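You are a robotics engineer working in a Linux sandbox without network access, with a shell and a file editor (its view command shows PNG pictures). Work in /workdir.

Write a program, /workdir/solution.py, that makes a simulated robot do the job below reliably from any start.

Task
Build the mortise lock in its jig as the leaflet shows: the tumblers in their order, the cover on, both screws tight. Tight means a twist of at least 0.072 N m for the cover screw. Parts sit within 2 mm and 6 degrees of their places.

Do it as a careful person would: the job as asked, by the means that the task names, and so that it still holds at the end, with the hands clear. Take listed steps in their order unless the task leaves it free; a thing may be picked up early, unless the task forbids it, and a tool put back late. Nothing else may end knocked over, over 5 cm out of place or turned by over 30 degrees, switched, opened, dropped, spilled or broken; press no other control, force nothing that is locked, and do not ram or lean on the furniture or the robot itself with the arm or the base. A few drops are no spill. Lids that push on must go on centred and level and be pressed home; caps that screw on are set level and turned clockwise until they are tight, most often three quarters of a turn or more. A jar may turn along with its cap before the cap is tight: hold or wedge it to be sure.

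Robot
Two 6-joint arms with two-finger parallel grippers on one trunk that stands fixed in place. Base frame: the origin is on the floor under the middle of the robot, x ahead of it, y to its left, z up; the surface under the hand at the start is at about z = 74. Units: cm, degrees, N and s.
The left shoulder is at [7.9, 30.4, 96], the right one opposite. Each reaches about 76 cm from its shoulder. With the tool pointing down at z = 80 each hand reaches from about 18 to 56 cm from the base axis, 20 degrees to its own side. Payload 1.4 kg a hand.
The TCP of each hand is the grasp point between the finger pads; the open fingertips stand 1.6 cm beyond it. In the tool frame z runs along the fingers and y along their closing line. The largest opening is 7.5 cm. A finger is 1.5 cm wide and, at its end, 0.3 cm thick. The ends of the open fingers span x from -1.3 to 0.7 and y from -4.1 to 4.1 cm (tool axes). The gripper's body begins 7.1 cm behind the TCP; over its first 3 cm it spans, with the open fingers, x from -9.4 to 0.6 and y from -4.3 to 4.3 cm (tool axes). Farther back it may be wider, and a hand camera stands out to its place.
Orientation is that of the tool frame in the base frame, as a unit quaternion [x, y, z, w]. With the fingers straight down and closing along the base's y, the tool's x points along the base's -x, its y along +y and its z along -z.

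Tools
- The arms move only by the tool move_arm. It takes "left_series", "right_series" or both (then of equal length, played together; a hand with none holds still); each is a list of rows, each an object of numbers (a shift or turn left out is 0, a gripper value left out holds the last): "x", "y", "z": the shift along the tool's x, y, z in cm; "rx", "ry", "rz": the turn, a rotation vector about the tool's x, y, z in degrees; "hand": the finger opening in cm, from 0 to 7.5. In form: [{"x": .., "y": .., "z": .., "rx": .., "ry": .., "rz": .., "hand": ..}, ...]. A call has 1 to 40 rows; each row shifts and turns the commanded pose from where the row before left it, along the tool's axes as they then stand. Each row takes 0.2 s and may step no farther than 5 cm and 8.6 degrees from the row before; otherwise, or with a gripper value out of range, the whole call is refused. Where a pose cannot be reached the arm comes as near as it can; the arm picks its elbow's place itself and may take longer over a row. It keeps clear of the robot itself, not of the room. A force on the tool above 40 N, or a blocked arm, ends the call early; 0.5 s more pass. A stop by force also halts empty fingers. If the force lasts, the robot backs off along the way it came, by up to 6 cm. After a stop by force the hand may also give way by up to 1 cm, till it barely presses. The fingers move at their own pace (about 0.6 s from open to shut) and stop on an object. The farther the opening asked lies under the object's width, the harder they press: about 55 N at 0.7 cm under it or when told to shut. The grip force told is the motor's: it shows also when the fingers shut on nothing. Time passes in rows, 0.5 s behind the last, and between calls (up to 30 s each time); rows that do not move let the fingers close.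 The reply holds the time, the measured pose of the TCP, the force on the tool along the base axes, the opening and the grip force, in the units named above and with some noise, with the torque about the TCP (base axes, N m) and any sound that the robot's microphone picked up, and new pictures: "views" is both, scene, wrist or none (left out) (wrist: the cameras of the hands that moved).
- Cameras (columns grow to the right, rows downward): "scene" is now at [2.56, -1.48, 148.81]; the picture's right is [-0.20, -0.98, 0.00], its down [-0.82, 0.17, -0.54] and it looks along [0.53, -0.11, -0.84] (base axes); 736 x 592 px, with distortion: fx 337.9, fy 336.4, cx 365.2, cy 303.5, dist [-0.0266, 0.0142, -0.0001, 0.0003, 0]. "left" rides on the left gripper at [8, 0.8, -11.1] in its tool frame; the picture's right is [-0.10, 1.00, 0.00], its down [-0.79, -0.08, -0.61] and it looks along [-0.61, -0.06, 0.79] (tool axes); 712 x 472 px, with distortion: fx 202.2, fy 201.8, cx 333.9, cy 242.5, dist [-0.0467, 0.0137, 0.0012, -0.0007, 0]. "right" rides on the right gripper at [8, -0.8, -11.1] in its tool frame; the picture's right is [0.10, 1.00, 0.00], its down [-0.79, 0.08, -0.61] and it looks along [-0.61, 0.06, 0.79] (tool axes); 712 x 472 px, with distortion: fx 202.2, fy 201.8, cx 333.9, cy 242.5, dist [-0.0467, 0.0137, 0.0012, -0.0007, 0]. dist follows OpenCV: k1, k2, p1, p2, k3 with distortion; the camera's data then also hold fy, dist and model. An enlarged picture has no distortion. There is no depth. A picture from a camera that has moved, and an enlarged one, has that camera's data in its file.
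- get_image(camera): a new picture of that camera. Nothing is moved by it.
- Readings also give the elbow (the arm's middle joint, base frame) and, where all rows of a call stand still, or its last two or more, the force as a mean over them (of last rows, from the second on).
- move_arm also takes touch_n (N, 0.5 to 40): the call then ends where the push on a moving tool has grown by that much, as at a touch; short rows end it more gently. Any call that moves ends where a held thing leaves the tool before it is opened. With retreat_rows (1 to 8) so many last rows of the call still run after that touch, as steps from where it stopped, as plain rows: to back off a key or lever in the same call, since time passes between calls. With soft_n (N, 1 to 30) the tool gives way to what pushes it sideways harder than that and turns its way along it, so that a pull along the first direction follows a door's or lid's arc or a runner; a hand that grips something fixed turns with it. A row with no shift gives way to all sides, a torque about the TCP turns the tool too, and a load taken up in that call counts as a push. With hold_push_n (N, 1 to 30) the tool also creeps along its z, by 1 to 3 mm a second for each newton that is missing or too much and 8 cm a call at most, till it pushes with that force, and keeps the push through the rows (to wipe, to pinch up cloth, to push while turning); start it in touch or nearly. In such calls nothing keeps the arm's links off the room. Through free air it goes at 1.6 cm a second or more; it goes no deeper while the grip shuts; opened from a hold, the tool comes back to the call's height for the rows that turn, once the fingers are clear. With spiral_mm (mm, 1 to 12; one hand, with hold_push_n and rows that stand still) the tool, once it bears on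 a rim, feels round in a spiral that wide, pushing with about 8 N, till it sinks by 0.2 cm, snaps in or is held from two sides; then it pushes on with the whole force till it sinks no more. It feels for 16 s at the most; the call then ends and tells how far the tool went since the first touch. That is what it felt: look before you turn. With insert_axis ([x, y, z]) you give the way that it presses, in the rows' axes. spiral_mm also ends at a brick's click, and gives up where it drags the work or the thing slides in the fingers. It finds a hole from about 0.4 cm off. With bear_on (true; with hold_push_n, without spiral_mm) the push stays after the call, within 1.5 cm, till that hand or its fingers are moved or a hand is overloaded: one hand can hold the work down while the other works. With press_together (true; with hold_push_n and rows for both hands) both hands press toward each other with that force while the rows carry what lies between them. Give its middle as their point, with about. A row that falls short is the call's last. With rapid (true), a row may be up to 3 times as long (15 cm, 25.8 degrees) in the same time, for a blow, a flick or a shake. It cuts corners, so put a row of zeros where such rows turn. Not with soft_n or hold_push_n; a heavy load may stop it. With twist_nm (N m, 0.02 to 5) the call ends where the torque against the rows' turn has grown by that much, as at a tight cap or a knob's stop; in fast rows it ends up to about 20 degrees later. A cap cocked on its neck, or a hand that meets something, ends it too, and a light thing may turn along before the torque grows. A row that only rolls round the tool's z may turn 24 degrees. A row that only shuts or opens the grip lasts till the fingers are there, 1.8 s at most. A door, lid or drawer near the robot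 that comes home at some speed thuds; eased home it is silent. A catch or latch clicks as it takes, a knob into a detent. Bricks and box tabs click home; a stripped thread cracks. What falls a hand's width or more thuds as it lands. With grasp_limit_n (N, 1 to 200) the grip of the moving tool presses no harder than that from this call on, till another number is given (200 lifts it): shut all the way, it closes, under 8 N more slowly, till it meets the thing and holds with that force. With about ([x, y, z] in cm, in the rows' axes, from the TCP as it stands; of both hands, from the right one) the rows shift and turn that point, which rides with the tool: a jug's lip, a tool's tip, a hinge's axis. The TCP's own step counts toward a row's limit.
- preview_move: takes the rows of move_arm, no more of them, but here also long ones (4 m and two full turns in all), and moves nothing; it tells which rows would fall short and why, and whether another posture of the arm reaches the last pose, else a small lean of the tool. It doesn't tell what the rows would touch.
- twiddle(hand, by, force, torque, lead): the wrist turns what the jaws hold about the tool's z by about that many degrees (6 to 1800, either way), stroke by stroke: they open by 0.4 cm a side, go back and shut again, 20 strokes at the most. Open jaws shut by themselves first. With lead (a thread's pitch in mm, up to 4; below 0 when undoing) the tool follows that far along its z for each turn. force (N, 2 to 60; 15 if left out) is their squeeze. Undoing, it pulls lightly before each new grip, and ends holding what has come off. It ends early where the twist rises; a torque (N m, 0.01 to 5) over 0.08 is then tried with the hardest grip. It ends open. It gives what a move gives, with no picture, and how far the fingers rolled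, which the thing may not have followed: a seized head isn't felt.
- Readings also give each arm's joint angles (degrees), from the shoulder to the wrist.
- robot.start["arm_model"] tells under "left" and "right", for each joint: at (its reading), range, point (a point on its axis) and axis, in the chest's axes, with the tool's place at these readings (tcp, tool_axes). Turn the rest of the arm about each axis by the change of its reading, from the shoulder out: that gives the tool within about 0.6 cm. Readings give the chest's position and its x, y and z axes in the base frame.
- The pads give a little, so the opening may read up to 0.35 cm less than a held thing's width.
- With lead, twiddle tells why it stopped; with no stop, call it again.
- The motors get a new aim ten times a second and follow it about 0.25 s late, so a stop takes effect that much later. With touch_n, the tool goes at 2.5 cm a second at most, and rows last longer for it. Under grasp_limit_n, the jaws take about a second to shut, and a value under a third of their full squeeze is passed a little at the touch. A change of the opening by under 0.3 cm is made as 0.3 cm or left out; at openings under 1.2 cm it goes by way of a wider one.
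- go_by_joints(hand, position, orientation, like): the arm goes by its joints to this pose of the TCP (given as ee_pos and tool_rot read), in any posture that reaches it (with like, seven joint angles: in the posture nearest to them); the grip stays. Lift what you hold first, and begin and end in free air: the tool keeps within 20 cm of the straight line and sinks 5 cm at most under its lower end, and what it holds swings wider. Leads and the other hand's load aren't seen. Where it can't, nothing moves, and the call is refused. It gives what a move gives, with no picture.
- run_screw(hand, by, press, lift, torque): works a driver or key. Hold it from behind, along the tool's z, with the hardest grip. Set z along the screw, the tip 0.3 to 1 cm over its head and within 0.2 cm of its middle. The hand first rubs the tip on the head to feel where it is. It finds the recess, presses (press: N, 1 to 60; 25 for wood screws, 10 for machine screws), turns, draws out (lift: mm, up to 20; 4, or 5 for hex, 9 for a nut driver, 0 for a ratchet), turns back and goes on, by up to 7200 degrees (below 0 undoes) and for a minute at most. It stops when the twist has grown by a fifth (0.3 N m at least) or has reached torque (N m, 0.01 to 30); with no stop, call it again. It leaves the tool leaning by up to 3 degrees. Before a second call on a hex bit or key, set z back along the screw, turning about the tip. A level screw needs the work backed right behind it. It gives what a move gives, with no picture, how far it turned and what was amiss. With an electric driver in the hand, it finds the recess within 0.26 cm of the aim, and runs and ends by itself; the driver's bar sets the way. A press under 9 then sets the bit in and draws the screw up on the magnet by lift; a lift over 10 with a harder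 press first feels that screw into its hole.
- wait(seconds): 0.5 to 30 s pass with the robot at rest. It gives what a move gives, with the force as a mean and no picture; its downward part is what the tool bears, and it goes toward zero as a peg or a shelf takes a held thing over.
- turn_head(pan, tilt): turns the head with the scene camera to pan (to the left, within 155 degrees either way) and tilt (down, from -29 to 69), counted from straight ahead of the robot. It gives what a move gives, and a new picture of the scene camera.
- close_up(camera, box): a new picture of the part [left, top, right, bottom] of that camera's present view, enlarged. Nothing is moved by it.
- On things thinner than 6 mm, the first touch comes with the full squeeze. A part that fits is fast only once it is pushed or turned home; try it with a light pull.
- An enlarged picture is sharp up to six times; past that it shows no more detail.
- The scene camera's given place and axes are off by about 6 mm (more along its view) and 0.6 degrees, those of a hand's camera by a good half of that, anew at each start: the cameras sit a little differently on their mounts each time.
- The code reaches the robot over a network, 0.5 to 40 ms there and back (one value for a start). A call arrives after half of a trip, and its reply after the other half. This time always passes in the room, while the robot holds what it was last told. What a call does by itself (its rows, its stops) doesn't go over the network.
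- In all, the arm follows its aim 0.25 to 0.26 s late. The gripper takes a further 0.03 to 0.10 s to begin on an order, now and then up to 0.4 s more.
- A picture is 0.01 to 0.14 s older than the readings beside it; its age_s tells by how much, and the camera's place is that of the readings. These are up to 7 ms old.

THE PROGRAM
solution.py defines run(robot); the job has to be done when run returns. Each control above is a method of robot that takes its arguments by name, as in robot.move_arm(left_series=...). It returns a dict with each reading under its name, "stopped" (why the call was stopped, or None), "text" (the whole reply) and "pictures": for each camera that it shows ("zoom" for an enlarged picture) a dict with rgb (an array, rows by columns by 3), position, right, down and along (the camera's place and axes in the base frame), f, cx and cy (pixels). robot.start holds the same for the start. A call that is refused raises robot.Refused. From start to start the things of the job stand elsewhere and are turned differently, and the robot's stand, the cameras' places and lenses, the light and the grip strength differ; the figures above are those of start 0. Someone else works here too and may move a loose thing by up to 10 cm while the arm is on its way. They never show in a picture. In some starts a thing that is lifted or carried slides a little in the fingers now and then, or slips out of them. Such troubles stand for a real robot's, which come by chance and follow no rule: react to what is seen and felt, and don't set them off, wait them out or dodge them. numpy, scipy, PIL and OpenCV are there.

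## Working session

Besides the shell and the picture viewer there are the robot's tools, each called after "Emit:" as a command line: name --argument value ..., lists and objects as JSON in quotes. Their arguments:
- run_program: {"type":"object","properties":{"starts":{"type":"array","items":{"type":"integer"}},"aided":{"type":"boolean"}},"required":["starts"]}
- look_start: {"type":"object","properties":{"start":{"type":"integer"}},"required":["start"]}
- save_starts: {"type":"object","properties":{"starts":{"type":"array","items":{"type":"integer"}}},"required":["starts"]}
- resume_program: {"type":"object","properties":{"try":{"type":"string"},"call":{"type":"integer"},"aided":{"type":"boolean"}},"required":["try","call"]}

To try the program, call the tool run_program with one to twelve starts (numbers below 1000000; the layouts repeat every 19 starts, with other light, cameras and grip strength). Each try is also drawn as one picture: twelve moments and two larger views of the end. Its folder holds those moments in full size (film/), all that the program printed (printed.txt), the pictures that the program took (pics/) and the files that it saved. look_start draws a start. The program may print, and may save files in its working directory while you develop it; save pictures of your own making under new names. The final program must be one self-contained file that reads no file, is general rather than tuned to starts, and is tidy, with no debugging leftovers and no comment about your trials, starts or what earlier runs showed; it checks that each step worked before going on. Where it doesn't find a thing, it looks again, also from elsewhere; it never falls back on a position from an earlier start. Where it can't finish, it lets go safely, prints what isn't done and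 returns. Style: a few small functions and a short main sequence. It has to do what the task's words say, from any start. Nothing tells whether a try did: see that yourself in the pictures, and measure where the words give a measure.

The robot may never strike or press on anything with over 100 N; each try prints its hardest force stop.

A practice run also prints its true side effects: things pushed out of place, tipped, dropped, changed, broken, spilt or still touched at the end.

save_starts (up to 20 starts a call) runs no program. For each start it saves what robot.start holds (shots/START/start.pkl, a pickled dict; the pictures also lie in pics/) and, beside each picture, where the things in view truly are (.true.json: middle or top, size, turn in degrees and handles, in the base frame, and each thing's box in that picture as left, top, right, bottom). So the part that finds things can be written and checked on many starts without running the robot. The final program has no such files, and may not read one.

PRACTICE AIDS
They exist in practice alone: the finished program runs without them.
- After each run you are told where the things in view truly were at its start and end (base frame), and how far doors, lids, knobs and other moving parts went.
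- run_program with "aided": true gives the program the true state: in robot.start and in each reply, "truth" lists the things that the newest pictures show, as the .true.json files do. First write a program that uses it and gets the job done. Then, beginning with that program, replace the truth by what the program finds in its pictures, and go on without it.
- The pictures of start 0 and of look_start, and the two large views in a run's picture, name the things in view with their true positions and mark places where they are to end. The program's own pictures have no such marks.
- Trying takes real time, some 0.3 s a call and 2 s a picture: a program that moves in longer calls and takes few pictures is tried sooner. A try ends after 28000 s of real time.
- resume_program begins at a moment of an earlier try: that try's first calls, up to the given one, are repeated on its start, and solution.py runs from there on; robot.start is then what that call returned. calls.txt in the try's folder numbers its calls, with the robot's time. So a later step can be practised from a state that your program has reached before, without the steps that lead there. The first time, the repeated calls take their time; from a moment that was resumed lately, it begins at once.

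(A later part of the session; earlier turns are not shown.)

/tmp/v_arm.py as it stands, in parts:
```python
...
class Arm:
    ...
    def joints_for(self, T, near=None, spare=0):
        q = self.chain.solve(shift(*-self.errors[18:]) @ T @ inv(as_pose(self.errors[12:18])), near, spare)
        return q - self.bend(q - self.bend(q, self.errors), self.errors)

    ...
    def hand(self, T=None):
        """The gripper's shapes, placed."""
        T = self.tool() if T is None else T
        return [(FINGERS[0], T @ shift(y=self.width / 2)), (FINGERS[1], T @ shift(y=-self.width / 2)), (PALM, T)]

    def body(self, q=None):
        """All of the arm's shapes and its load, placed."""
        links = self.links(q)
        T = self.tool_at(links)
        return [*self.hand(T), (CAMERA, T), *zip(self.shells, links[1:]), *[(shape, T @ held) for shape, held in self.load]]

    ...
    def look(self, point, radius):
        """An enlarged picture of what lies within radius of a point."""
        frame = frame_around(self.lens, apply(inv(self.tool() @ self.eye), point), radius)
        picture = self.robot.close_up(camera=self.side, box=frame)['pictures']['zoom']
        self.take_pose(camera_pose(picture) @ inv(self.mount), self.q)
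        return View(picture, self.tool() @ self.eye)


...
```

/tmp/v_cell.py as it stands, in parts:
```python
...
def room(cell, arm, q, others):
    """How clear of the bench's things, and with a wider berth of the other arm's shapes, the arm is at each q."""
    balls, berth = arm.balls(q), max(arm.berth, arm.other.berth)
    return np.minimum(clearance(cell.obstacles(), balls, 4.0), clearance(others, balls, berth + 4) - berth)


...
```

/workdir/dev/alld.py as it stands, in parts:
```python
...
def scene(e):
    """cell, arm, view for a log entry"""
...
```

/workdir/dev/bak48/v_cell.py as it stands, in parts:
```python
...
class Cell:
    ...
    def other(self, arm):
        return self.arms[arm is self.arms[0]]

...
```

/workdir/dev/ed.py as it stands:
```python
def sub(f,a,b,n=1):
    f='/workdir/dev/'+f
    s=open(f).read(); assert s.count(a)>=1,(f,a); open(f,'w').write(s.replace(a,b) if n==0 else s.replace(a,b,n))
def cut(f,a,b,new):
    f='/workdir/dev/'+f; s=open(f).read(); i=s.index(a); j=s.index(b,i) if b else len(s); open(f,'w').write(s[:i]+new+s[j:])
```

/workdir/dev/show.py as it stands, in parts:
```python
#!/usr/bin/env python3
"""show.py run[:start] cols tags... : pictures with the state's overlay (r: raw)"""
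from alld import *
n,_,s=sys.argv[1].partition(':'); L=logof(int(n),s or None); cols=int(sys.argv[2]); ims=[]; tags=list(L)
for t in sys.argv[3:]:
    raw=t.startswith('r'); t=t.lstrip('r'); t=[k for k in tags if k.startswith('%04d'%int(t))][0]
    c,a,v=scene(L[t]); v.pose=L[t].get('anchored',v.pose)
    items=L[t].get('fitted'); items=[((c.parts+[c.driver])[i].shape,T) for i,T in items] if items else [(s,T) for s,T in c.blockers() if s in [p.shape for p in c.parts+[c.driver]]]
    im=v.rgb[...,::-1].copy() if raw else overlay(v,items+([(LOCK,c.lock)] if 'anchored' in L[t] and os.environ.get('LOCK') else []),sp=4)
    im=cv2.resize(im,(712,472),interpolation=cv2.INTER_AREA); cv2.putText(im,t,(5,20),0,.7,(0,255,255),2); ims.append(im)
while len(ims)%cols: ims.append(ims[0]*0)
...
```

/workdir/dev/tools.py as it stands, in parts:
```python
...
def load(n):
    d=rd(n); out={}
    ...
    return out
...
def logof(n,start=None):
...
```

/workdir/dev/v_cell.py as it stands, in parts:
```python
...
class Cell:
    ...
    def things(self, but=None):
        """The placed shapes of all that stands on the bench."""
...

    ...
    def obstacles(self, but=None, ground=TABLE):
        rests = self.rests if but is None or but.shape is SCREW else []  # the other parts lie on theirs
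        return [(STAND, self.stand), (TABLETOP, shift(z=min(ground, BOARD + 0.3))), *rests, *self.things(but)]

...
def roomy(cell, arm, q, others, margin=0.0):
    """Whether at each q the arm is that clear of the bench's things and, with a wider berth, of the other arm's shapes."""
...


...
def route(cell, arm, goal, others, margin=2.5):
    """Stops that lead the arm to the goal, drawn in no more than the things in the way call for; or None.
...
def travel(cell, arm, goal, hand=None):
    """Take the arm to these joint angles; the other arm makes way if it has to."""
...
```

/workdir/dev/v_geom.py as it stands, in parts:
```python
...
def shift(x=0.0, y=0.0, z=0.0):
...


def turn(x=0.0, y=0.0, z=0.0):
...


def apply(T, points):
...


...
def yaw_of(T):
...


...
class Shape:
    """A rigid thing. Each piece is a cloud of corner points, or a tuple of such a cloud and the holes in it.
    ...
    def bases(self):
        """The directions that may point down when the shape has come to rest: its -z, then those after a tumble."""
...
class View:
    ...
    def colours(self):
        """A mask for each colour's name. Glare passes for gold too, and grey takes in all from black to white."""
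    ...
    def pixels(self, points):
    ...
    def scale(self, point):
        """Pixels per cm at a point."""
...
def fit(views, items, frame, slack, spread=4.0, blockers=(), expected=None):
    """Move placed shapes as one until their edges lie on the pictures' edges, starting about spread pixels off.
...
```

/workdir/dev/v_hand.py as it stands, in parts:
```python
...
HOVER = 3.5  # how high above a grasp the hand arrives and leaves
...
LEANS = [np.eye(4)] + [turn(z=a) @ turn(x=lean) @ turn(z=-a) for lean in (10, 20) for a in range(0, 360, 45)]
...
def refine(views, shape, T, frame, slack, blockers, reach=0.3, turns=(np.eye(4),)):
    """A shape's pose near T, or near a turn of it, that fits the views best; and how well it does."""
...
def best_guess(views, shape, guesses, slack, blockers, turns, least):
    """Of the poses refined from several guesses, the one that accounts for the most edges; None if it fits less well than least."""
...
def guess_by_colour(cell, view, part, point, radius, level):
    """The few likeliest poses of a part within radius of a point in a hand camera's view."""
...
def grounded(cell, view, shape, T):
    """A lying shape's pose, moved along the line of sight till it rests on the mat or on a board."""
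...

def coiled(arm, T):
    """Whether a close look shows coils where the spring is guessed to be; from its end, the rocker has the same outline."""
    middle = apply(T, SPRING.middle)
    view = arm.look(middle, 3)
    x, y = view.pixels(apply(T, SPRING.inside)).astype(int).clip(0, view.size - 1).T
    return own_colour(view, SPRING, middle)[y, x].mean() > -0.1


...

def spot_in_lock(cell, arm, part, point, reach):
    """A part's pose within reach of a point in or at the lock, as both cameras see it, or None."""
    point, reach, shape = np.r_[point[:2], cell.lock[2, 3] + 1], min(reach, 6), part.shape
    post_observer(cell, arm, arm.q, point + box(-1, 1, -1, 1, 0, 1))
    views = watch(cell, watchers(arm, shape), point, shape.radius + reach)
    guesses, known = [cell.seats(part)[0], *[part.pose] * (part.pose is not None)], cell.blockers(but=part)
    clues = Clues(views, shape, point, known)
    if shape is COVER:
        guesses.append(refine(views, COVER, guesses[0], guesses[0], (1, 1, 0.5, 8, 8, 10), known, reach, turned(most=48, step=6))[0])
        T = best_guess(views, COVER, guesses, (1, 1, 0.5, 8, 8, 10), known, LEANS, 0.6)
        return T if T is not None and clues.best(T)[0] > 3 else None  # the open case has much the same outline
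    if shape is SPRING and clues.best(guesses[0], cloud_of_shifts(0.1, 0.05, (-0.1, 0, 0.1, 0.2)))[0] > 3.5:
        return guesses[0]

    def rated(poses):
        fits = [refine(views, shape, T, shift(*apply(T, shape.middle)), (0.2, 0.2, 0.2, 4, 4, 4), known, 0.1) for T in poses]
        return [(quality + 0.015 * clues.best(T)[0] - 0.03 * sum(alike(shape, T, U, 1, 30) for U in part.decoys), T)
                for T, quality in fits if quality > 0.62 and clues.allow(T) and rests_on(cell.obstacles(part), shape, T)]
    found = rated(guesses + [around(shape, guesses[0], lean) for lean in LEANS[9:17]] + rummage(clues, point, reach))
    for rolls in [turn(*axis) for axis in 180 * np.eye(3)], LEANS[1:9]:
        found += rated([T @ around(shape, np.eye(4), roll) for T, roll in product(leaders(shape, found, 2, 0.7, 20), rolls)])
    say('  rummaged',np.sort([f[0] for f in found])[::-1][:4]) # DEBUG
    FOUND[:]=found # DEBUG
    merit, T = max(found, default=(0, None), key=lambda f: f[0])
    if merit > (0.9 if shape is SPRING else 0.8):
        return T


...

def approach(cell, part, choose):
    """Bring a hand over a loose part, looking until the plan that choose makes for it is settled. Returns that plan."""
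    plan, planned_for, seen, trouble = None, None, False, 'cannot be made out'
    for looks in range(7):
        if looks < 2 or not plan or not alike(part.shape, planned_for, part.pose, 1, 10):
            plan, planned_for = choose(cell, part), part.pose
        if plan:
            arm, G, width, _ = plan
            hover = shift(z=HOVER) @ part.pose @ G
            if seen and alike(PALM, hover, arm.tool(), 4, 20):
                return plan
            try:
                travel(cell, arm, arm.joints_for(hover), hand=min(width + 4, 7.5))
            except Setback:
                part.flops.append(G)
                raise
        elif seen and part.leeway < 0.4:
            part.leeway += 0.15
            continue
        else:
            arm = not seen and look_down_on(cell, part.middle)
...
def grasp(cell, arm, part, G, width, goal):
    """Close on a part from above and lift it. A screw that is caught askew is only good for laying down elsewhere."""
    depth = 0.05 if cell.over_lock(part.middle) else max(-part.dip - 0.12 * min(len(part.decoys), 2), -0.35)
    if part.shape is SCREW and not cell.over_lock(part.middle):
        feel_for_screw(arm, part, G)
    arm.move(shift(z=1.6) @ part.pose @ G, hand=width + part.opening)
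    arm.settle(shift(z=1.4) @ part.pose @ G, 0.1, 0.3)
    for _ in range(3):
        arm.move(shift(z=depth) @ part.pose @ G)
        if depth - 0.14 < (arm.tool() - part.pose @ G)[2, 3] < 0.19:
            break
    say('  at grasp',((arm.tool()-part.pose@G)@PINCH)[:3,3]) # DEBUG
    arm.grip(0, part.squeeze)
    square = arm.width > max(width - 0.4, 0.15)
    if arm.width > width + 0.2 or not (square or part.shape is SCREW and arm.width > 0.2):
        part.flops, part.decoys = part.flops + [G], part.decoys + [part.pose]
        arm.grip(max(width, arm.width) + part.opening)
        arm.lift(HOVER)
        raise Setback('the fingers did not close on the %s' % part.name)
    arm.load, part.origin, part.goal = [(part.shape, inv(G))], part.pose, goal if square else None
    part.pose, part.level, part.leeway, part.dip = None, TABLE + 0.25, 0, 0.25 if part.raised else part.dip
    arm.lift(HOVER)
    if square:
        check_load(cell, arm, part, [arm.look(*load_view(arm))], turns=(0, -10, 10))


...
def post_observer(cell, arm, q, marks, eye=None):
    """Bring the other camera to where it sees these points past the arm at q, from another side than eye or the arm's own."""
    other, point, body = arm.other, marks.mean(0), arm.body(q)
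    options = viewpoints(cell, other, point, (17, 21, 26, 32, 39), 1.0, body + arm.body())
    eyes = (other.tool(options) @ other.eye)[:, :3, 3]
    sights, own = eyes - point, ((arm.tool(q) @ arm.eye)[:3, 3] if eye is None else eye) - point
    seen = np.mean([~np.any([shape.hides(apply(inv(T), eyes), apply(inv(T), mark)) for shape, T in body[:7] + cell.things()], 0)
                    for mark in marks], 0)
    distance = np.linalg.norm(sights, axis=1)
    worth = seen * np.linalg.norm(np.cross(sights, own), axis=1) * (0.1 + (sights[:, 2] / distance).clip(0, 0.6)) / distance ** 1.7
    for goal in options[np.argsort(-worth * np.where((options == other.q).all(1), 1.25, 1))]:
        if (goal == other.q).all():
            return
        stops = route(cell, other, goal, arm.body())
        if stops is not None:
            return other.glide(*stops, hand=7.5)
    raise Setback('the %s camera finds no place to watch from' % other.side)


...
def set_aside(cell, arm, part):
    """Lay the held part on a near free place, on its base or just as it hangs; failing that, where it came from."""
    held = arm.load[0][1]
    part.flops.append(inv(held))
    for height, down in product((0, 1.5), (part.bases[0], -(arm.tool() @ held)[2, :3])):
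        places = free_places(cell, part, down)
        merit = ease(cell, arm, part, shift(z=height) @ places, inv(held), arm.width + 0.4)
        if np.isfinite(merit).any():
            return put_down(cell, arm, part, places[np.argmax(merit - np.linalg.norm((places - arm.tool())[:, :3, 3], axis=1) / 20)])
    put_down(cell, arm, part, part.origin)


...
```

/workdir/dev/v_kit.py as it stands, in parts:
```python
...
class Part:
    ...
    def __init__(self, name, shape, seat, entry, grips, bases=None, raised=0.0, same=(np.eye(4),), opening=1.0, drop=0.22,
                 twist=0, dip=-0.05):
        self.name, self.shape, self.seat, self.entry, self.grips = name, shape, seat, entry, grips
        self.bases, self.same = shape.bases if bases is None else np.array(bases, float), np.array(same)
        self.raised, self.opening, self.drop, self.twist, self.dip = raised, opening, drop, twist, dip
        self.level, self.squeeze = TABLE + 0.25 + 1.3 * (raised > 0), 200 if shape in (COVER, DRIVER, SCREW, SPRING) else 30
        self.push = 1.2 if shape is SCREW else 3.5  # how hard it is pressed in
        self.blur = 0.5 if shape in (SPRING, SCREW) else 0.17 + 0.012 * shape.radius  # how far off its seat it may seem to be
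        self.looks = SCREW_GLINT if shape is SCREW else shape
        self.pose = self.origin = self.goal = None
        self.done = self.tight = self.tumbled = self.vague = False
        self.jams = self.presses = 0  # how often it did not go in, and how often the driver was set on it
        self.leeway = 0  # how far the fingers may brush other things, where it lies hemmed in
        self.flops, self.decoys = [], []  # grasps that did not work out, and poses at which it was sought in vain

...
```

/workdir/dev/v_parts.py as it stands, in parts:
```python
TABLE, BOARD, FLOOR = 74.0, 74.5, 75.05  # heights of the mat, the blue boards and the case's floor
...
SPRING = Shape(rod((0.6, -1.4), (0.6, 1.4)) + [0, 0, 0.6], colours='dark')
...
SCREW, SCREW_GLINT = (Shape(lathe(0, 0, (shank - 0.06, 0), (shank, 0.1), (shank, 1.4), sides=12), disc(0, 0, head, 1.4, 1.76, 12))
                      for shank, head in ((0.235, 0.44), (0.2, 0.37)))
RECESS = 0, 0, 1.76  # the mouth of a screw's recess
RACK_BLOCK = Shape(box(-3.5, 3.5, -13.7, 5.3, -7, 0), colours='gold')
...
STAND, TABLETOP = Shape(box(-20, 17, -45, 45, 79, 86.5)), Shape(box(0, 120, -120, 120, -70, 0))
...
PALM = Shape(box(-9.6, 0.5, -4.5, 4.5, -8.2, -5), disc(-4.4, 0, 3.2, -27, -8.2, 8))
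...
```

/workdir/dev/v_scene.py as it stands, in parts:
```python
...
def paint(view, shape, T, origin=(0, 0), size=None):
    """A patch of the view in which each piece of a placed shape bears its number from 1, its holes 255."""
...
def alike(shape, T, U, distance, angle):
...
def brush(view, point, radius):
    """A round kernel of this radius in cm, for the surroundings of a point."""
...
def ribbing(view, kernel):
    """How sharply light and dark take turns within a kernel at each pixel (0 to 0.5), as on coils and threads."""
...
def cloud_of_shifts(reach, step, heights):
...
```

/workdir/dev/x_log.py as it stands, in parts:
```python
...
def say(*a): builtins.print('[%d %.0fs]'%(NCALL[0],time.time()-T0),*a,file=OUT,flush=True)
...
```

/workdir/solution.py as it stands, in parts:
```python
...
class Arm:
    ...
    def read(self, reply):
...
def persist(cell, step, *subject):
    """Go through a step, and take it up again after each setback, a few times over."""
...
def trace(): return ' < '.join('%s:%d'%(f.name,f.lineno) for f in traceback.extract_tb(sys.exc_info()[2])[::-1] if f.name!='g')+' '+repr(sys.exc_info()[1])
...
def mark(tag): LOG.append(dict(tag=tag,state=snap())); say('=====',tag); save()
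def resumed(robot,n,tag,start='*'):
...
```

```bash
cd /workdir/dev; cat > /tmp/e1.py <<'E'
from ed import *
cut('v_hand.py','def coiled(','def spot_in_lock','''def ledges(view, point):
    """The stretch of blue board that a close look shows near a point, as a list of placed shapes."""
    blue = cv2.morphologyEx(view.colours['blue'].astype(np.uint8), cv2.MORPH_OPEN, brush(view, point, 0.15))
    spots = cloud_of_shifts(3, 0.08, (TABLE, BOARD)) + point * [1, 1, 0]
    x, y = view.pixels(spots).astype(int).clip(0, view.size - 1).T
    solid = spots[blue[y, x].reshape(-1, 2).all(1).repeat(2)]
    return [(Shape(solid[ConvexHull(solid).vertices]), np.eye(4))] if len(solid) > 200 else []


def inspect(cell, arm, part, guess):
    """Fit a round part to a close look at a guess. Returns the pose, rated by the coils or thread in it; 0 if it has none."""
    view = arm.look(apply(guess, part.shape.middle), 3.5)
    T = grounded(cell, view, part.shape, guess)  # the lean and the height of a round thing cannot be told from one side
    middle = apply(T, part.shape.middle)
    T, quality = refine([view], part.looks, T, shift(*middle), (1, 1, 0.02, 0.5, 0.5, 10), arm.hand())
    ribs = (ribbing(view, brush(view, middle, 0.2))[paint(view, part.looks, T) > 0] - 0.26).sum() / view.scale(middle) ** 2
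    say('  ribs %.2f'%ribs) # DEBUG
    return (ribs + 0.3 * quality) * (ribs > 0 and quality > 0.5), T, view


def spot_on_bench(cell, arm, part, point, reach):
    """A part's pose within reach of a point on the bench, or None. The longer it is sought, the less well it need fit."""
    view = arm.look(point, part.shape.radius + reach)
    guesses = guess_by_colour(cell, view, part, point, part.shape.radius + reach, part.level)
    if guesses and part.pose is not None and alike(part.shape, part.pose, guesses[0], 2, 181) and not alike(part.shape, part.pose, guesses[0], 2, 15):
        guesses.append(shift(*apply(guesses[0], part.shape.middle) - part.middle) @ part.pose)
    if part.shape in ROUND:
        rating, T, view = max((inspect(cell, arm, part, T) for T in guesses), default=(0, None, view), key=lambda f: f[0])
        part.ledges = ledges(view, T[:3, 3]) if rating and part.decoys else []
        return T if rating else None
    for guesses, least in (guesses, max(0.72 - 0.1 * len(part.decoys), 0.5)), ([part.pose] * (part.pose is not None), 0.74):
        T = best_guess([view], part.shape, guesses, (1, 1, 0.3, 6, 6, 10), arm.hand(), LEANS, least)
        if T is not None:
            return T


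''')
sub('v_hand.py','''def approach(cell, part, choose):''','''def lookout(cell, arm, part, G):
    """Joint angles from which to look at a part before a grasp. A round one is seen from higher up, where there is room."""
    tool = shift(z=HOVER) @ part.pose @ G
    rise = np.clip(12.5 - (tool @ arm.eye - part.pose)[2, 3], 0, 4.8) * (part.shape in ROUND)
    low, high = arm.joints_for(np.array([tool, shift(z=rise) @ tool]))
    return high if np.isfinite(high).all() and roomy(cell, arm, high, [], 1) else low


def approach(cell, part, choose):''')
sub('v_hand.py','''            hover = shift(z=HOVER) @ part.pose @ G
            if seen and alike(PALM, hover, arm.tool(), 4, 20):
                return plan
            try:
                travel(cell, arm, arm.joints_for(hover), hand=min(width + 4, 7.5))''','''            hover = lookout(cell, arm, part, G)
            if seen and alike(PALM, arm.tool(hover), arm.tool(), 4, 20):
                return plan
            try:
                travel(cell, arm, hover, hand=min(width + 4, 7.5))''')
sub('v_hand.py','''    for goal in options[np.argsort(-worth * np.where((options == other.q).all(1), 1.25, 1))]:
        if (goal == other.q).all():
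            return
        stops = route(cell, other, goal, arm.body())''','''    for margin, goal in product((2.5, 1.2), options[np.argsort(-worth * np.where((options == other.q).all(1), 1.25, 1))]):
        if (goal == other.q).all():
            return
        stops = route(cell, other, goal, arm.body(), margin)''')
sub('v_hand.py','''    """Lay the held part on a near free place, on its base or just as it hangs; failing that, where it came from."""
    held = arm.load[0][1]
    part.flops.append(inv(held))
    for height, down in product((0, 1.5), (part.bases[0], -(arm.tool() @ held)[2, :3])):''','''    """Lay the held part on a near free place: on its base or, unless it is a screw, as it hangs. Else where it came from."""
    held = arm.load[0][1]
    part.flops.append(inv(held))
    for height, down in product((0, 1.5), [part.bases[0], *[-(arm.tool() @ held)[2, :3]] * (part.shape is not SCREW)]):''')
sub('v_hand.py','''part.pose, part.level, part.leeway, part.dip = None, TABLE + 0.25, 0, 0.25 if part.raised else part.dip''','''part.pose, part.level, part.leeway, part.dip = None, TABLE + 0.25, 0, 0.25 if part.raised else part.dip
    part.ledges = []''')
sub('v_kit.py','''        self.flops, self.decoys = [], []''','''        self.ledges = []  # boards beside it, which count once it has been missed
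        self.flops, self.decoys = [], []''')
sub('v_cell.py','''(TABLETOP, shift(z=min(ground, BOARD + 0.3))), *rests, *self.things(but)]''','''(TABLETOP, shift(z=min(ground, BOARD + 0.3))), *rests, *(but.ledges if but else []),
                *self.things(but)]''')
sub('v_parts.py','''RECESS = ''','''ROUND = SPRING, SCREW
RECESS = ''')
sub('v_kit.py','0.5 if shape in (SPRING, SCREW) else','0.5 if shape in ROUND else')
E
PYTHONPATH=$PYTHONPATH:. python3 /tmp/e1.py; grep -n "def logof" -A8 tools.py; ls x*.py | tail -8; cat $(ls x[0-9]*.py | sort -V | tail -1); cat > /tmp/c12.py <<'E'
import sys,glob,pickle; sys.path.insert(0,'/workdir/dev')
from alld import *
import alld; alld.say=lambda *a:0
half=int(sys.argv[1]); out=[]
for d in sorted(glob.glob('/workdir/runs/068_*')+glob.glob('/workdir/runs/07*_*'))[half::2]:
    E=[dict(e,dir=d) for e in pickle.load(open(d+'/log.pkl','rb'))]; top=None
    for e in E:
        if e['tag'].endswith('top'): top=e
        if 'fitted' in e and e['fitted'][0][0] in (3,12,13) and 'anchored' not in e and not any(a['load'] for a in e['state']['arms']) and e['radius']<5:
            c,a,v=scene(e); c.top=scene(top)[2]; k,T=e['fitted'][0]; p=c.parts[k] if k==3 else [s for s in c.screws if not s.done][0]
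            U=spot_on_bench(c,a,p,e['point'],2.5)
            same=U is not None and any(alike(p.shape,T,U@S,.2,9) for S in ([np.eye(4),turn(z=180)] if k==3 else [np.eye(4)]))
            if not same: print(d[-12:],e['tag'],p.name,None if U is None else (apply(U,p.shape.middle)-apply(T,p.shape.middle),round(yaw_of(T)),round(yaw_of(U)),-U[2,:3]),flush=True)
print('done')
E
./p2 /tmp/c12.py
```

```text
67:def logof(n,start=None):
68-    d=glob.glob('/workdir/runs/%03d_start%s'%(n,'*' if start is None else start))[0]; out={}
69-    for e in pickle.load(open(d+'/log.pkl','rb')):
70-        e['dir']=d; out[e['tag']]=e
71-    return out
x36.py
x37.py
x38.py
x39.py
x40.py
x_log.py
x_log2.py
x_prof.py


# stress test: parts are let fall on purpose
NAMES=dict(switch='bolt switch',motor='clutch motor',latch='latch bolt',spring='bolt spring',follower='spindle follower',cam='throw cam',rocker='return rocker',cover='mortise cover')
TRUTH={}
class Counting(Counting):
    def __getattr__(s,n):
        f=super().__getattr__(n)
        def g(*a,**k):
            out=f(*a,**k); t=out.get('truth') or []
            if isinstance(t,dict): t=t.get('things',[])
            for name in {x['name'] for x in t}: TRUTH[name]=(NCALL[0],[x for x in t if x['name']==name])
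            return out
        return g
def truth(p):
    n,T=TRUTH.get(NAMES.get(p.name,'cover screw' if p.shape is SCREW else p.name),(0,[]))
    return ' '.join('@%d %s yaw %s tilt %s'%(n,t['centre'],t.get('yaw'),t.get('tilt')) for t in T)
_spot=spot
def spot(cell,arm,part,*a):
    r=_spot(cell,arm,part,*a); say('   TRUE',truth(part)); return r
DROPPED=set(); _deliver=deliver
def deliver(cell,arm,part,goal):
    rng=np.random.default_rng([int(abs(cell.lock[0,3])*1000),cell.parts.index(part)]); how=rng.choice(['seat','way','no'],p=[.4,.3,.3])
    if part.name in DROPPED or goal is None or how=='no' or not cell.over_lock(goal[:3,3]): return _deliver(cell,arm,part,goal)
    DROPPED.add(part.name)
    T=tool_for(arm,goal,part.entry+rng.uniform(.5,2.5))
    if how=='seat': q=arm.joints_for(shift(*rng.normal(0,.35,2))@T,spare=3)
    else:
        q=arm.q+(arm.joints_for(T,spare=3)-arm.q)*rng.uniform(.1,.7); q=arm.joints_for(shift(z=rng.uniform(1,5))@arm.tool(q),q,3)
    travel(cell,arm,q); say('DROP',how,part.name,load_view(arm)[0],'lock',cell.lock[:3,3])
    arm.grip(arm.width+1.5); raise Blocked('let fall')
def run(robot):
    cell = Cell(robot)
    try:
        persist(cell, take_stock)
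        for arm in cell.arms: persist(cell, calibrate, arm)
        mark('uncover'); persist(cell, uncover)
        for part in cell.parts:
            mark(part.name)
            if part is cell.screws[0]: persist(cell, take_stock)
            try: persist(cell, fit_part, part)
            except Exception:
                say('FAILED',part.name,trace()); persist(cell,stand_down); part.done=True; part.pose=None
            say('   END',*['%s %s;'%(p.name[:5],truth(p)) for p in cell.parts if p.done]) if part.name in('steel tumbler','right screw') else 0
    except Exception: say(trace())
    mark('end'); persist(cell, stand_down)
done
done
068_start133 1099r right screw (array([ 0.099,  0.047, -0.01 ]), -137, 44, array([ 0.985, -0.   , -0.173]))
068_start139 0190l spring (array([ 0.727, -0.376, -0.819]), -44, -172, array([ 0.011,  0.001, -1.   ]))
068_start139 0192l spring (array([ 0.794, -0.232, -0.748]), 170, -179, array([ 0.053, -0.002, -0.999]))
068_start139 0196l spring (array([ 0.784, -0.392, -0.8  ]), 175, -175, array([-0.01 , -0.003, -1.   ]))
068_start139 0198l spring (array([-1.103, -0.212, -0.006]), 11, 4, array([-0.015, -0.004, -1.   ]))
068_start139 0213l spring (array([ 0.891,  0.026, -0.841]), 71, 180, array([-0.022, -0.001, -1.   ]))
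068_start139 0215l spring (array([ 0.714, -0.055, -0.761]), 174, -1, array([-0.045,  0.002, -0.999]))
068_start139 0219l spring (array([ 0.769, -0.088, -0.749]), -23, 173, array([-0.06 , -0.   , -0.998]))
068_start139 0236l spring (array([ 0.811, -0.203, -0.828]), 18, 179, array([-0.025, -0.001, -1.   ]))
068_start139 0238l spring (array([-0.004,  0.021, -0.017]), -160, 1, array([ 0.005, -0.005, -1.   ]))
068_start144 0573r right screw (array([ 0.875,  0.854, -0.522]), 112, 108, array([ 0.989, -0.   , -0.149]))
068_start144 0589l right screw (array([ 0.18 , -0.353, -0.008]), -88, -20, array([ 0.985, -0.   , -0.17 ]))
068_start144 0592l right screw (array([-0.887, -3.925, -0.01 ]), -18, -167, array([ 0.991, -0.001, -0.134]))
068_start144 0630r right screw (array([ 0.81 ,  0.002, -0.51 ]), -136, 120, array([ 0.979, -0.015, -0.203]))
070_start192 0205l spring None
070_start192 0224l spring None
070_start192 0238l spring None
070_start192 0241l spring None
070_start192 0251l spring None
070_start192 0254l spring None
070_start192 0665r right screw (array([-0.037,  0.109,  0.005]), -131, 108, array([ 0.984,  0.   , -0.176]))
070_start192 0667r right screw (array([0.313, 0.198, 0.015]), -133, -139, array([ 0.981,  0.   , -0.195]))
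070_start192 0717r right screw (array([0.23 , 0.1  , 0.002]), -55, -63, array([ 0.991,  0.   , -0.136]))
070_start196 0575r right screw (array([ 2.504, -1.056,  0.024]), 2, -154, array([ 0.978, -0.005, -0.209]))
070_start196 0580r right screw (array([-0.413, -0.303,  0.004]), -153, -148, array([ 0.983,  0.005, -0.182]))
070_start198 0588r left screw (array([-0.748,  0.025,  0.514]), -1, -5, array([-0.007,  0.007, -1.   ]))
070_start198 0591l left screw (array([-0.622,  0.054, -0.011]), -4, 2, array([ 0.985,  0.004, -0.174]))
070_start200 1000l right screw None
070_start200 1032l right screw None
070_start200 1048l right screw None
070_start200 1064l right screw None
070_start200 1096l right screw None
070_start200 1112l right screw None
070_start200 1161l right screw None
070_start200 1192l right screw None
070_start204 0529r left screw (array([0.613, 1.079, 0.003]), -121, 70, array([ 0.987, -0.001, -0.162]))
070_start204 0564l left screw (array([-0.093, -0.08 ,  0.001]), -60, -70, array([ 0.988, -0.001, -0.156]))
070_start205 0540r right screw (array([-0.365,  0.336,  0.498]), 136, 132, array([ 0.98 ,  0.003, -0.197]))
071_start212 0458r right screw (array([0.196, 0.317, 0.003]), -121, -120, array([ 0.982, -0.005, -0.191]))
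071_start212 0478r right screw (array([ 2.858,  0.432, -0.002]), -106, -106, array([ 0.985, -0.   , -0.17 ]))
071_start212 0494r right screw (array([ 3.103,  1.161, -0.012]), -89, -98, array([ 0.99 , -0.001, -0.144]))
071_start212 0509r right screw (array([3.056, 1.247, 0.009]), -89, -95, array([ 0.981, -0.001, -0.193]))
071_start212 0524r right screw (array([2.905, 1.979, 0.012]), -98, -95, array([ 0.981, -0.001, -0.193]))
071_start212 0553r right screw (array([ 2.891, -1.796,  0.005]), -97, -95, array([ 0.985,  0.001, -0.172]))
071_start212 0568r right screw (array([2.909, 2.412, 0.012]), -98, -96, array([ 0.982,  0.002, -0.187]))
071_start212 0586r right screw (array([ 2.997,  1.081, -0.014]), -98, -97, array([ 0.988, -0.   , -0.154]))
071_start212 0592r right screw None
071_start212 0595r right screw None
071_start212 0623r right screw (array([2.905, 1.066, 0.013]), -106, -101, array([ 0.981, -0.001, -0.194]))
071_start212 0638r right screw (array([ 2.885, -0.013,  0.019]), -90, -99, array([ 0.979,  0.   , -0.202]))
071_start219 0752r right screw None
071_start220 0547r right screw (array([ 0.038, -0.009,  0.006]), -156, 48, array([ 0.986, -0.   , -0.167]))
071_start220 0565r right screw (array([-0.43 , -0.246,  0.003]), 180, 46, array([ 0.992,  0.011, -0.127]))
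071_start220 0582r right screw (array([-0.512, -0.223,  0.014]), 178, 42, array([ 0.993, -0.003, -0.121]))
071_start220 0599r right screw (array([-0.47 , -0.245, -0.012]), -179, 43, array([ 0.989,  0.001, -0.147]))
071_start220 0603r right screw (array([-0.403, -0.412,  0.003]), -158, 49, array([ 0.986, -0.003, -0.169]))
071_start220 0632r right screw (array([-0.588, -0.411,  0.016]), -126, 39, array([ 0.978, -0.002, -0.208]))
```

```bash
cd /workdir/dev; F="^left_\|^right_\|^right j\|^chest\|^head\|BLOCKED\|settle\| lock [01]\|seated\|noted\|post_obs\|^ch$\|joints allow"; ./lg 071_start219 "$F" | grep "^7[456][0-9] " | cut -c1-130; ./show.py 71:219 1 752; cp /tmp/a.png /tmp/a1.png; ./show.py 68:144 2 589 592; python3 -c "
import cv2,numpy as np
r=lambda f:cv2.imread('/tmp/%s.png'%f)
im=np.hstack([r('a1'),r('a')]); cv2.imwrite('/tmp/a.png',cv2.resize(im,None,fx=.7,fy=.7,interpolation=cv2.INTER_AREA))"; cat > /tmp/t.py <<'E'
import sys,glob,pickle; sys.path.insert(0,'/workdir/dev')
from alld import *
import alld; alld.say=print
L=logof(71,'219'); e=L['0752r']; c,a,v=scene(e); c.top=scene(L['0013top'])[2]; p=c.screws[1]
print(spot_on_bench(c,a,p,e['point'],2.5))
E
python3 /tmp/t.py
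```

```text
740 refine 0739r,0740l q .86 [-.09 -.03 -.01 -.2 .92 .28]
745 refine 0744r,0745l q .84 [.1 .03 .01 .62 -1.13 -.27]
747 grip 1.37 1.37 .0
750 refine 0749r,0750l q .66 [-.04 -.01 .09 1.8 6.31 -.14]
750 ===== right screw
750 choose_move right screw right w .92 pick h45 t36 place h-100 t36 e115
752 guesses ['1.12', '1.06', '1.01', '0.98', '0.98']
752 refine 0752r q .51 [-.02 -.16 -. -. .02 -3.82]
752 spot right screw True [57.69 -37.58 74.38] yaw -153 down [.98 .01 -.19]
752 choose_move right screw right w .92 pick h27 t29 place h-40 t30 e124
754 ground 74.10068550555043 74.50528700407341
759 at grasp [-.03 -.1 .04]
760 grip 0 .25 50.7
766 grip 1.25 1.26 .1
767 choose_move right screw right w .92 pick h-140 t-28 place h12 t52 e102
769 guesses ['1.42', '1.21', '1.06', '0.88', '0.88']
769 refine 0769r q .60 [.01 . -. .03 -.03 4.31]
769 spot right screw True [44.68 -51.42 74.36] yaw 48 down [.99 . -.17]
769 choose_move right screw right w .92 pick h48 t-26 place h12 t54 e104
  guesses ['1.12', '1.07', '1.05', '0.97', '0.95']
  ribs 0.10
  ribs 0.06
  ribs 0.09
  ribs 0.06
None
```

View /tmp/a.png

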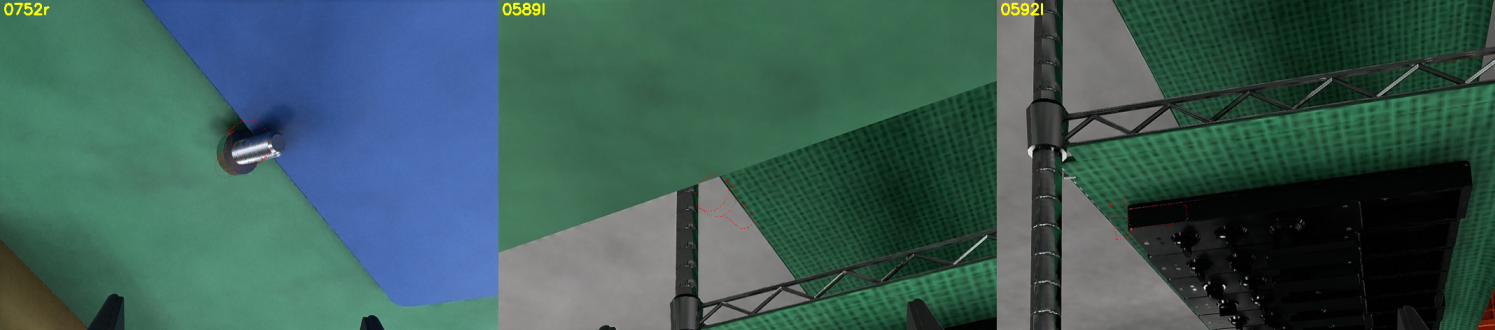

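```bash
cd /workdir/dev; sed -i 's/(ribs > 0 and quality > 0.5), T, view/(ribs > 0 and quality > 0.42), T, view/' v_hand.py; cat > x41.py <<'E'


def run(robot):
    cell=resumed(robot,71,'right screw','212')
    try:
        mark('right screw'); persist(cell, fit_part, cell.screws[1])
    except Exception: say(trace())
    mark('end'); persist(cell, stand_down)
E
cat m; ./m x_log x_log2 x41; python3 -c "import ast;ast.parse(open('/workdir/solution.py').read())"; sed -n 454,456p /workdir/runs/071_start212/calls.txt | cut -c1-100
```

```text
#!/bin/bash
cd /workdir/dev; python3 mk.py v_geom v_case v_parts v_chain v_arm v_scene v_kit v_cell v_hand v_drive v_job "$@"
454 802.0 s close_up
455 809.9 s move_arm
456 809.9 s close_up
```

Emit:
resume_program --try "071_start212" --call 454

```text
start 212: the program ran to its end; ended at 958 s after 82 calls; force stops 0; side effects: none; picture: runs/072_start212/film.png
truly, at the start (base frame, cm): latch bolt middle [35.6, 38.1, 74.8], turned -95.0 degrees; bolt spring middle [45.3, 19.8, 75.1], turned -89.0 degrees; spindle follower middle [42.4, 28.4, 75.6], turned -12.0 degrees; return rocker middle [42.6, 9.4, 74.6], turned -7.0 degrees; throw cam middle [37.5, 6.0, 74.7], turned 109.0 degrees; clutch motor middle [47.9, 38.1, 74.7], turned 1.0 degrees; deadbolt middle [47.4, -24.5, 75.2], turned 46.0 degrees; brass tumbler middle [35.7, -31.5, 75.4], turned -90.0 degrees; black tumbler middle [35.7, -37.0, 75.4], turned -90.0 degrees; steel tumbler middle [35.7, -26.0, 75.4], turned -90.0 degrees; bolt switch middle [43.9, -51.3, 74.7], turned -45.0 degrees; mortise cover middle [33.2, -12.6, 76.1], turned 65.0 degrees; cover screw middle [29.7, -28.4, 74.6], turned 134.0 degrees; cover screw middle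 [36.6, -50.7, 74.3], turned -23.0 degrees; bolt parts board middle [40.0, -33.0, 74.8], turned -90.0 degrees; cover plate rest middle [36.4, -5.6, 74.7], turned -105.0 degrees
truly, at the end (base frame, cm): latch bolt middle [48.0, 0.7, 75.8], turned -90.0 degrees; bolt spring middle [53.6, 0.8, 75.7], turned -90.0 degrees; spindle follower middle [51.5, -2.2, 75.9], turned -91.0 degrees; return rocker middle [53.9, -5.1, 75.8], turned -90.0 degrees; throw cam middle [48.0, -6.6, 75.8], turned -90.0 degrees; clutch motor middle [47.8, -2.9, 75.7], turned -89.0 degrees; deadbolt middle [49.0, -9.7, 75.8], turned -90.0 degrees; brass tumbler middle [50.8, -9.7, 75.5], turned -90.0 degrees; steel tumbler middle [50.8, -9.7, 76.1], turned -90.0 degrees; mortise cover middle [50.5, -5.1, 77.4], turned -90.0 degrees; cover screw middle [54.3, -12.8, 76.8], turned -62.0 degrees
truly, parts that move: way bar (green end pushed in: it drives in; red: o slides from -5 (shut) to 5 (open) mm: 5 at the start, 5 to 5 on the way, 5 at the end; electric cross screwdriver shaft turns from 0 (shut) to 360 (open) degrees: 0 at the start, 0 to 0 on the way, 0 at the end
Setback: the fingers did not close on the right screw
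```

```bash
cd /workdir/dev; F="^left_\|^right_\|^right j\|^chest\|^head\|BLOCKED\|settle\| lock [01]\|seated\|noted\|post_obs\|^ch$\|joints allow"; ./lg 072_start212 "$F" | cut -c1-130; cat /workdir/runs/072_start212/printed.txt; sed -i "s/'212')/'220')/" x41.py; ./m x_log x_log2 x41
```

```text
454 ===== right screw
454 choose_move right screw right w .92 pick h-129 t-30 place h72 t50 e88
456 guesses ['1.46', '1.26', '1.06', '1.02', '0.98']
457 refine 0457r q .59 [-.04 -.06 -. .06 -.07 1.39]
457 ribs .19
458 refine 0458r q .53 [-.02 -.06 . .01 -. -. ]
458 ribs .16
458 spot right screw True [30.07 -28.64 74.36] yaw -135 down [.99 . -.14]
458 choose_move right screw right w .92 pick h45 t-4 place h60 t-6 e102
460 guesses ['1.42', '1.20', '1.09', '1.06', '0.96']
461 refine 0461r q .61 [-.09 .06 -. -.02 .04 4.88]
461 ribs .18
461 spot right screw True [29.91 -28.26 74.38] yaw -121 down [.98 . -.19]
461 choose_move right screw right w .92 pick h-121 t-27 place h72 t52 e89
463 guesses ['1.37', '1.19', '1.03', '1.02', '0.99']
464 refine 0464r q .66 [.07 -.1 . .02 -.02 7.73]
464 ribs .19
465 refine 0465r q .56 [.06 -.04 -. -.05 .04 4.54]
465 ribs .14
466 refine 0466r q .64 [.07 -.1 -. .05 -.04 -7.42]
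466 ribs .19
466 spot right screw True [30.11 -28.61 74.36] yaw -129 down [.99 . -.15]
468 ground 73.98936267686842 74.45885877611819
474 at grasp [-.41 .43 -.08]
475 grip 0 .0 38.9
476 grip 1.92 1.89 .0
477 grasp:1731 < shift_part:2147 < fit_part:2169 < persist:2192 Setback('the fingers did not close on the right screw')
477 choose_move right screw right w .92 pick h-129 t-29 place h72 t52 e89
479 guesses ['1.46', '1.21', '1.00', '0.94', '0.93']
480 refine 0480r q .66 [-. -.02 -. . .22 -4.04]
480 ribs .20
480 spot right screw True [29.69 -26.03 74.4 ] yaw 174 down [.97 . -.22]
480 choose_move right screw right w .92 pick h-6 t-9 place h60 t-6 e105
482 guesses ['1.47', '1.18', '1.01', '0.99', '0.99']
483 refine 0483r q .64 [-.03 .04 -. .01 .16 5.37]
483 ribs .15
483 spot right screw True [29.24 -25.75 74.38] yaw 178 down [.98 -. -.2 ]
485 ground 73.70621462060757 74.52213147623547
490 at grasp [.14 -.04 -.06]
491 grip 0 .78 50.8
493 refine 0493r q .75 [.04 .07 .02 .77 3.95 2.33]
498 grip 1.78 1.78 1.2
499 choose_move right screw right w .92 pick h-120 t-28 place h72 t52 e89
501 guesses ['1.51', '1.23', '0.96', '0.88', '0.86']
502 refine 0502r q .62 [-.04 .03 -. -.12 .05 -4.49]
502 ribs .18
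502 spot right screw True [32.95 -56.85 74.37] yaw -120 down [.98 -. -.18]
502 choose_move right screw right w .92 pick h-120 t-28 place h72 t52 e89
504 ground 73.98144327053153 74.49029417660246
509 at grasp [-.14 .02 .05]
510 grip 0 .78 51.7
512 refine 0512r q .75 [-.04 -.05 -.12 -2.69 1.81 1.24]
517 refine 0516r,0517l q .70 [.03 .06 -.01 1.72 .72 -.49]
524 refine 0523r,0524l q .73 [-.01 -.08 .02 -3.91 .9 -.38]
528 refine 0527r,0528l q .75 [-.03 -.07 . -1.59 -.52 .34]
530 grip 1.38 1.38 .1
533 refine 0532r,0533l q .83 [-.01 .12 -.2 1.47 -.81 .66]
533 ===== end
Setback: the fingers did not close on the right screw
```

Emit:
resume_program --try "071_start220" --call 515

```text
start 220: the program ran to its end; ended at 1060 s after 85 calls; force stops 0; side effects: none; picture: runs/073_start220/film.png
truly, at the start (base frame, cm): latch bolt middle [42.5, 51.5, 74.8], turned 70.0 degrees; bolt spring middle [47.0, 27.7, 75.1], turned -88.0 degrees; spindle follower middle [56.8, 33.5, 75.1], turned -38.0 degrees; return rocker middle [53.0, 25.2, 75.2], turned 142.0 degrees; throw cam middle [29.6, 32.8, 74.7], turned 82.0 degrees; clutch motor middle [44.3, 44.3, 74.7], turned 75.0 degrees; deadbolt middle [46.7, -15.4, 75.2], turned -75.0 degrees; brass tumbler middle [38.1, -23.7, 75.4], turned -85.0 degrees; black tumbler middle [38.6, -29.2, 75.4], turned -85.0 degrees; steel tumbler middle [37.6, -18.2, 75.4], turned -85.0 degrees; bolt switch middle [37.3, -40.4, 74.7], turned 146.0 degrees; mortise cover middle [34.7, 7.1, 76.2], turned 74.0 degrees; cover screw middle [28.1, -10.0, 74.3], turned 141.0 degrees; bolt parts board middle [42.5, -24.8, 74.8], turned -85.0 degrees; latch parts board middle [42.5, 29.9, 74.5], turned -88.0 degrees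; cover plate rest middle [36.9, 3.9, 74.7], turned -105.0 degrees
truly, at the end (base frame, cm): latch bolt middle [48.0, 10.8, 75.8], turned -90.0 degrees; bolt spring middle [53.5, 10.8, 75.6], turned -90.0 degrees; spindle follower middle [51.5, 7.8, 75.9], turned -91.0 degrees; throw cam middle [48.1, 3.5, 75.8], turned -86.0 degrees; clutch motor middle [47.7, 7.2, 75.7], turned -90.0 degrees; deadbolt middle [48.9, 0.4, 75.8], turned -90.0 degrees; brass tumbler middle [50.8, 0.3, 75.5], turned -89.0 degrees; black tumbler middle [50.8, 0.3, 75.8], turned -89.0 degrees; steel tumbler middle [50.9, 0.4, 76.1], turned -89.0 degrees; mortise cover middle [50.5, 4.9, 77.4], turned -90.0 degrees; cover screw middle [54.3, -2.8, 76.8], turned 9.0 degrees; cover screw middle [46.7, 12.9, 76.8], turned -139.0 degrees
truly, parts that move: way bar (green end pushed in: it drives in; red: o slides from -5 (shut) to 5 (open) mm: 5 at the start, 5 to 5 on the way, 5 at the end; electric cross screwdriver shaft turns from 0 (shut) to 360 (open) degrees: 0 at the start, 0 to 0 on the way, 0 at the end
Setback: the fingers did not close on the right screw
Setback: the right arm was stopped: stopped in row 11 (right hand): the held thing left the tool; the commanded pose is now the measured one
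The right screw has slipped out.
```

```bash
cd /workdir/dev; F="^left_\|^right_\|^right j\|^chest\|^head\|BLOCKED\|settle\| lock [01]\|seated\|noted\|post_obs\|^ch$\|joints allow\|ribs\|guesses"; ./lg 073_start220 "$F" | cut -c1-130 | head -50; ./dr.py '071*' | cut -c1-260
```

```text
515 ===== right screw
515 choose_move right screw right w 1.8 pick h28 t42 place h-70 t42 e147
518 refine 0518r q .70 [-.01 .06 . -.01 .05 2.85]
518 spot right screw True [64.48 -39.57 74.37] yaw 112 down [.98 -. -.18]
518 choose_move right screw right w 1.8 pick h22 t48 place h-70 t48 e150
520 ground 74.27420307605657 74.49451633463356
527 at grasp [-.05 -.04 -.33]
528 grip 0 .0 40.1
529 grip 2.8 2.81 .0
530 grasp:1731 < shift_part:2147 < fit_part:2169 < persist:2192 Setback('the fingers did not close on the right screw')
530 choose_move right screw right w 1.8 pick h22 t48 place h-10 t48 e150
533 refine 0533r q .66 [-.06 -.06 . .05 .01 7.81]
534 refine 0534r q .59 [-.07 -.1 . -.04 .03 -4.23]
535 refine 0535r q .68 [-.06 -.1 . .05 .08 -20.16]
536 refine 0536r q .58 [-.18 -.15 . .01 -.01 -2.01]
536 spot right screw True [64.36 -39.74 74.38] yaw 116 down [.98 . -.2 ]
536 choose_move right screw right w 1.8 pick h26 t48 place h-10 t48 e150
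538 ground 73.2791098139481 74.51693106282417
543 at grasp [-.12 -.01 -.1 ]
544 grip 0 1.62 56.8
546 refine 0546r q .87 [-.04 .05 -.15 -1.48 2.46 2.48]
547 STOPPED move_arm stopped in row 11 (right hand): the held thing left the tool; the commanded pose is now the measured one
547 follow:723 < glide:742 < travel:1294 < put_down:1879 < deliver:2133 < shift_part:2148 < fit_part:2169 < persist:2192 Blocked('
548 grip 0 .0 43.8
562 choose_move right screw right w .92 pick h-87 t-26 place h24 t54 e107
565 refine 0565r q .65 [-.16 .04 -. .12 . 2.04]
565 spot right screw True [45.8 -41.35 74.36] yaw -86 down [.99 . -.14]
565 choose_move right screw right w .92 pick h-86 t-28 place h24 t54 e107
567 ground 73.45810169547946 74.45654899638664
570 at grasp [-.09 .05 .07]
571 grip 0 .76 56.8
573 refine 0573r q .74 [.09 -.08 -.13 -3.24 -.02 -2.79]
577 refine 0576r,0577l q .76 [-.06 -.05 .02 -2.73 .62 .62]
582 refine 0581r,0582l q .76 [.03 .02 . -.95 1.28 .17]
586 refine 0585r,0586l q .72 [.18 .09 -. -.3 -.64 .14]
590 refine 0589r,0590l q .73 [-.07 -.04 -. .27 -.62 -.09]
593 refine 0592r,0593l q .67 [.11 .06 . -.21 1.17 .02]
595 grip 1.36 1.35 .1
598 refine 0597r,0598l q .79 [.02 .12 -.21 -.84 -1.27 .13]
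598 ===== end
210 spring 179-298 b-x2 !inwiw b-x2 !inwiw b-x3 L-x6 b-x2 G OK b-
210 rocker 410-587 b- G !dngi b- G !tlawss b- G OK
210 black tu 661-715 b- G !trawss b- G OK
211 right sc 570-760 L-x3 !inwiw L-x2 G b-x2 G b- G !dngi b- G OK
212 right sc 454-639 b-x5 G !tfdnco b-x3 !inwiw b-x2 !inwiw b-x2 !inwiw b-x2 G !tfdnco b-x2 !inwiw b-x2 !inwiw b-x4 !inwiw b-x4 n b-x4 G !tfdnco b-x2 !inwiw b-x2 !inwiw b-x2 !inwiw
217 spring 169-365 b- G !sbitf !tlawstx2 b-x3 G OK b-
219 steel tu 443-628 b- G !dngi b- G OK
220 latch 126-193 b- G b- G !tlawss b- G OK
220 right sc 515-681 b- G !tfdnco b- G !tfdnco b-x4 G !tfdnco b- G !tfdnco b-x2 G !tfdnco b-x4 G !tfdnco b-x2 G b-x3 G b- G OK
222 latch 108-229 b-x2 G !trcfnpx2 b- G !trcfnpx2 b- G !trcfnpx2 b- G !tlawss b- G OK
222 spring 229-334 b-x4 G !tfdnco b-x2 G b- G !trawss OK b-
224 motor 78-268 b- G b- G !dngi b- G OK
224 cover 538-565 b- G b- !dnsr OK b-
227 spring 180-252 b- G !sbitf b- G OK b-
227 rocker 342-383 b-x2 !inwiw b- G OK
227 left scr 554-715 b- G !dngi b- G OK
```

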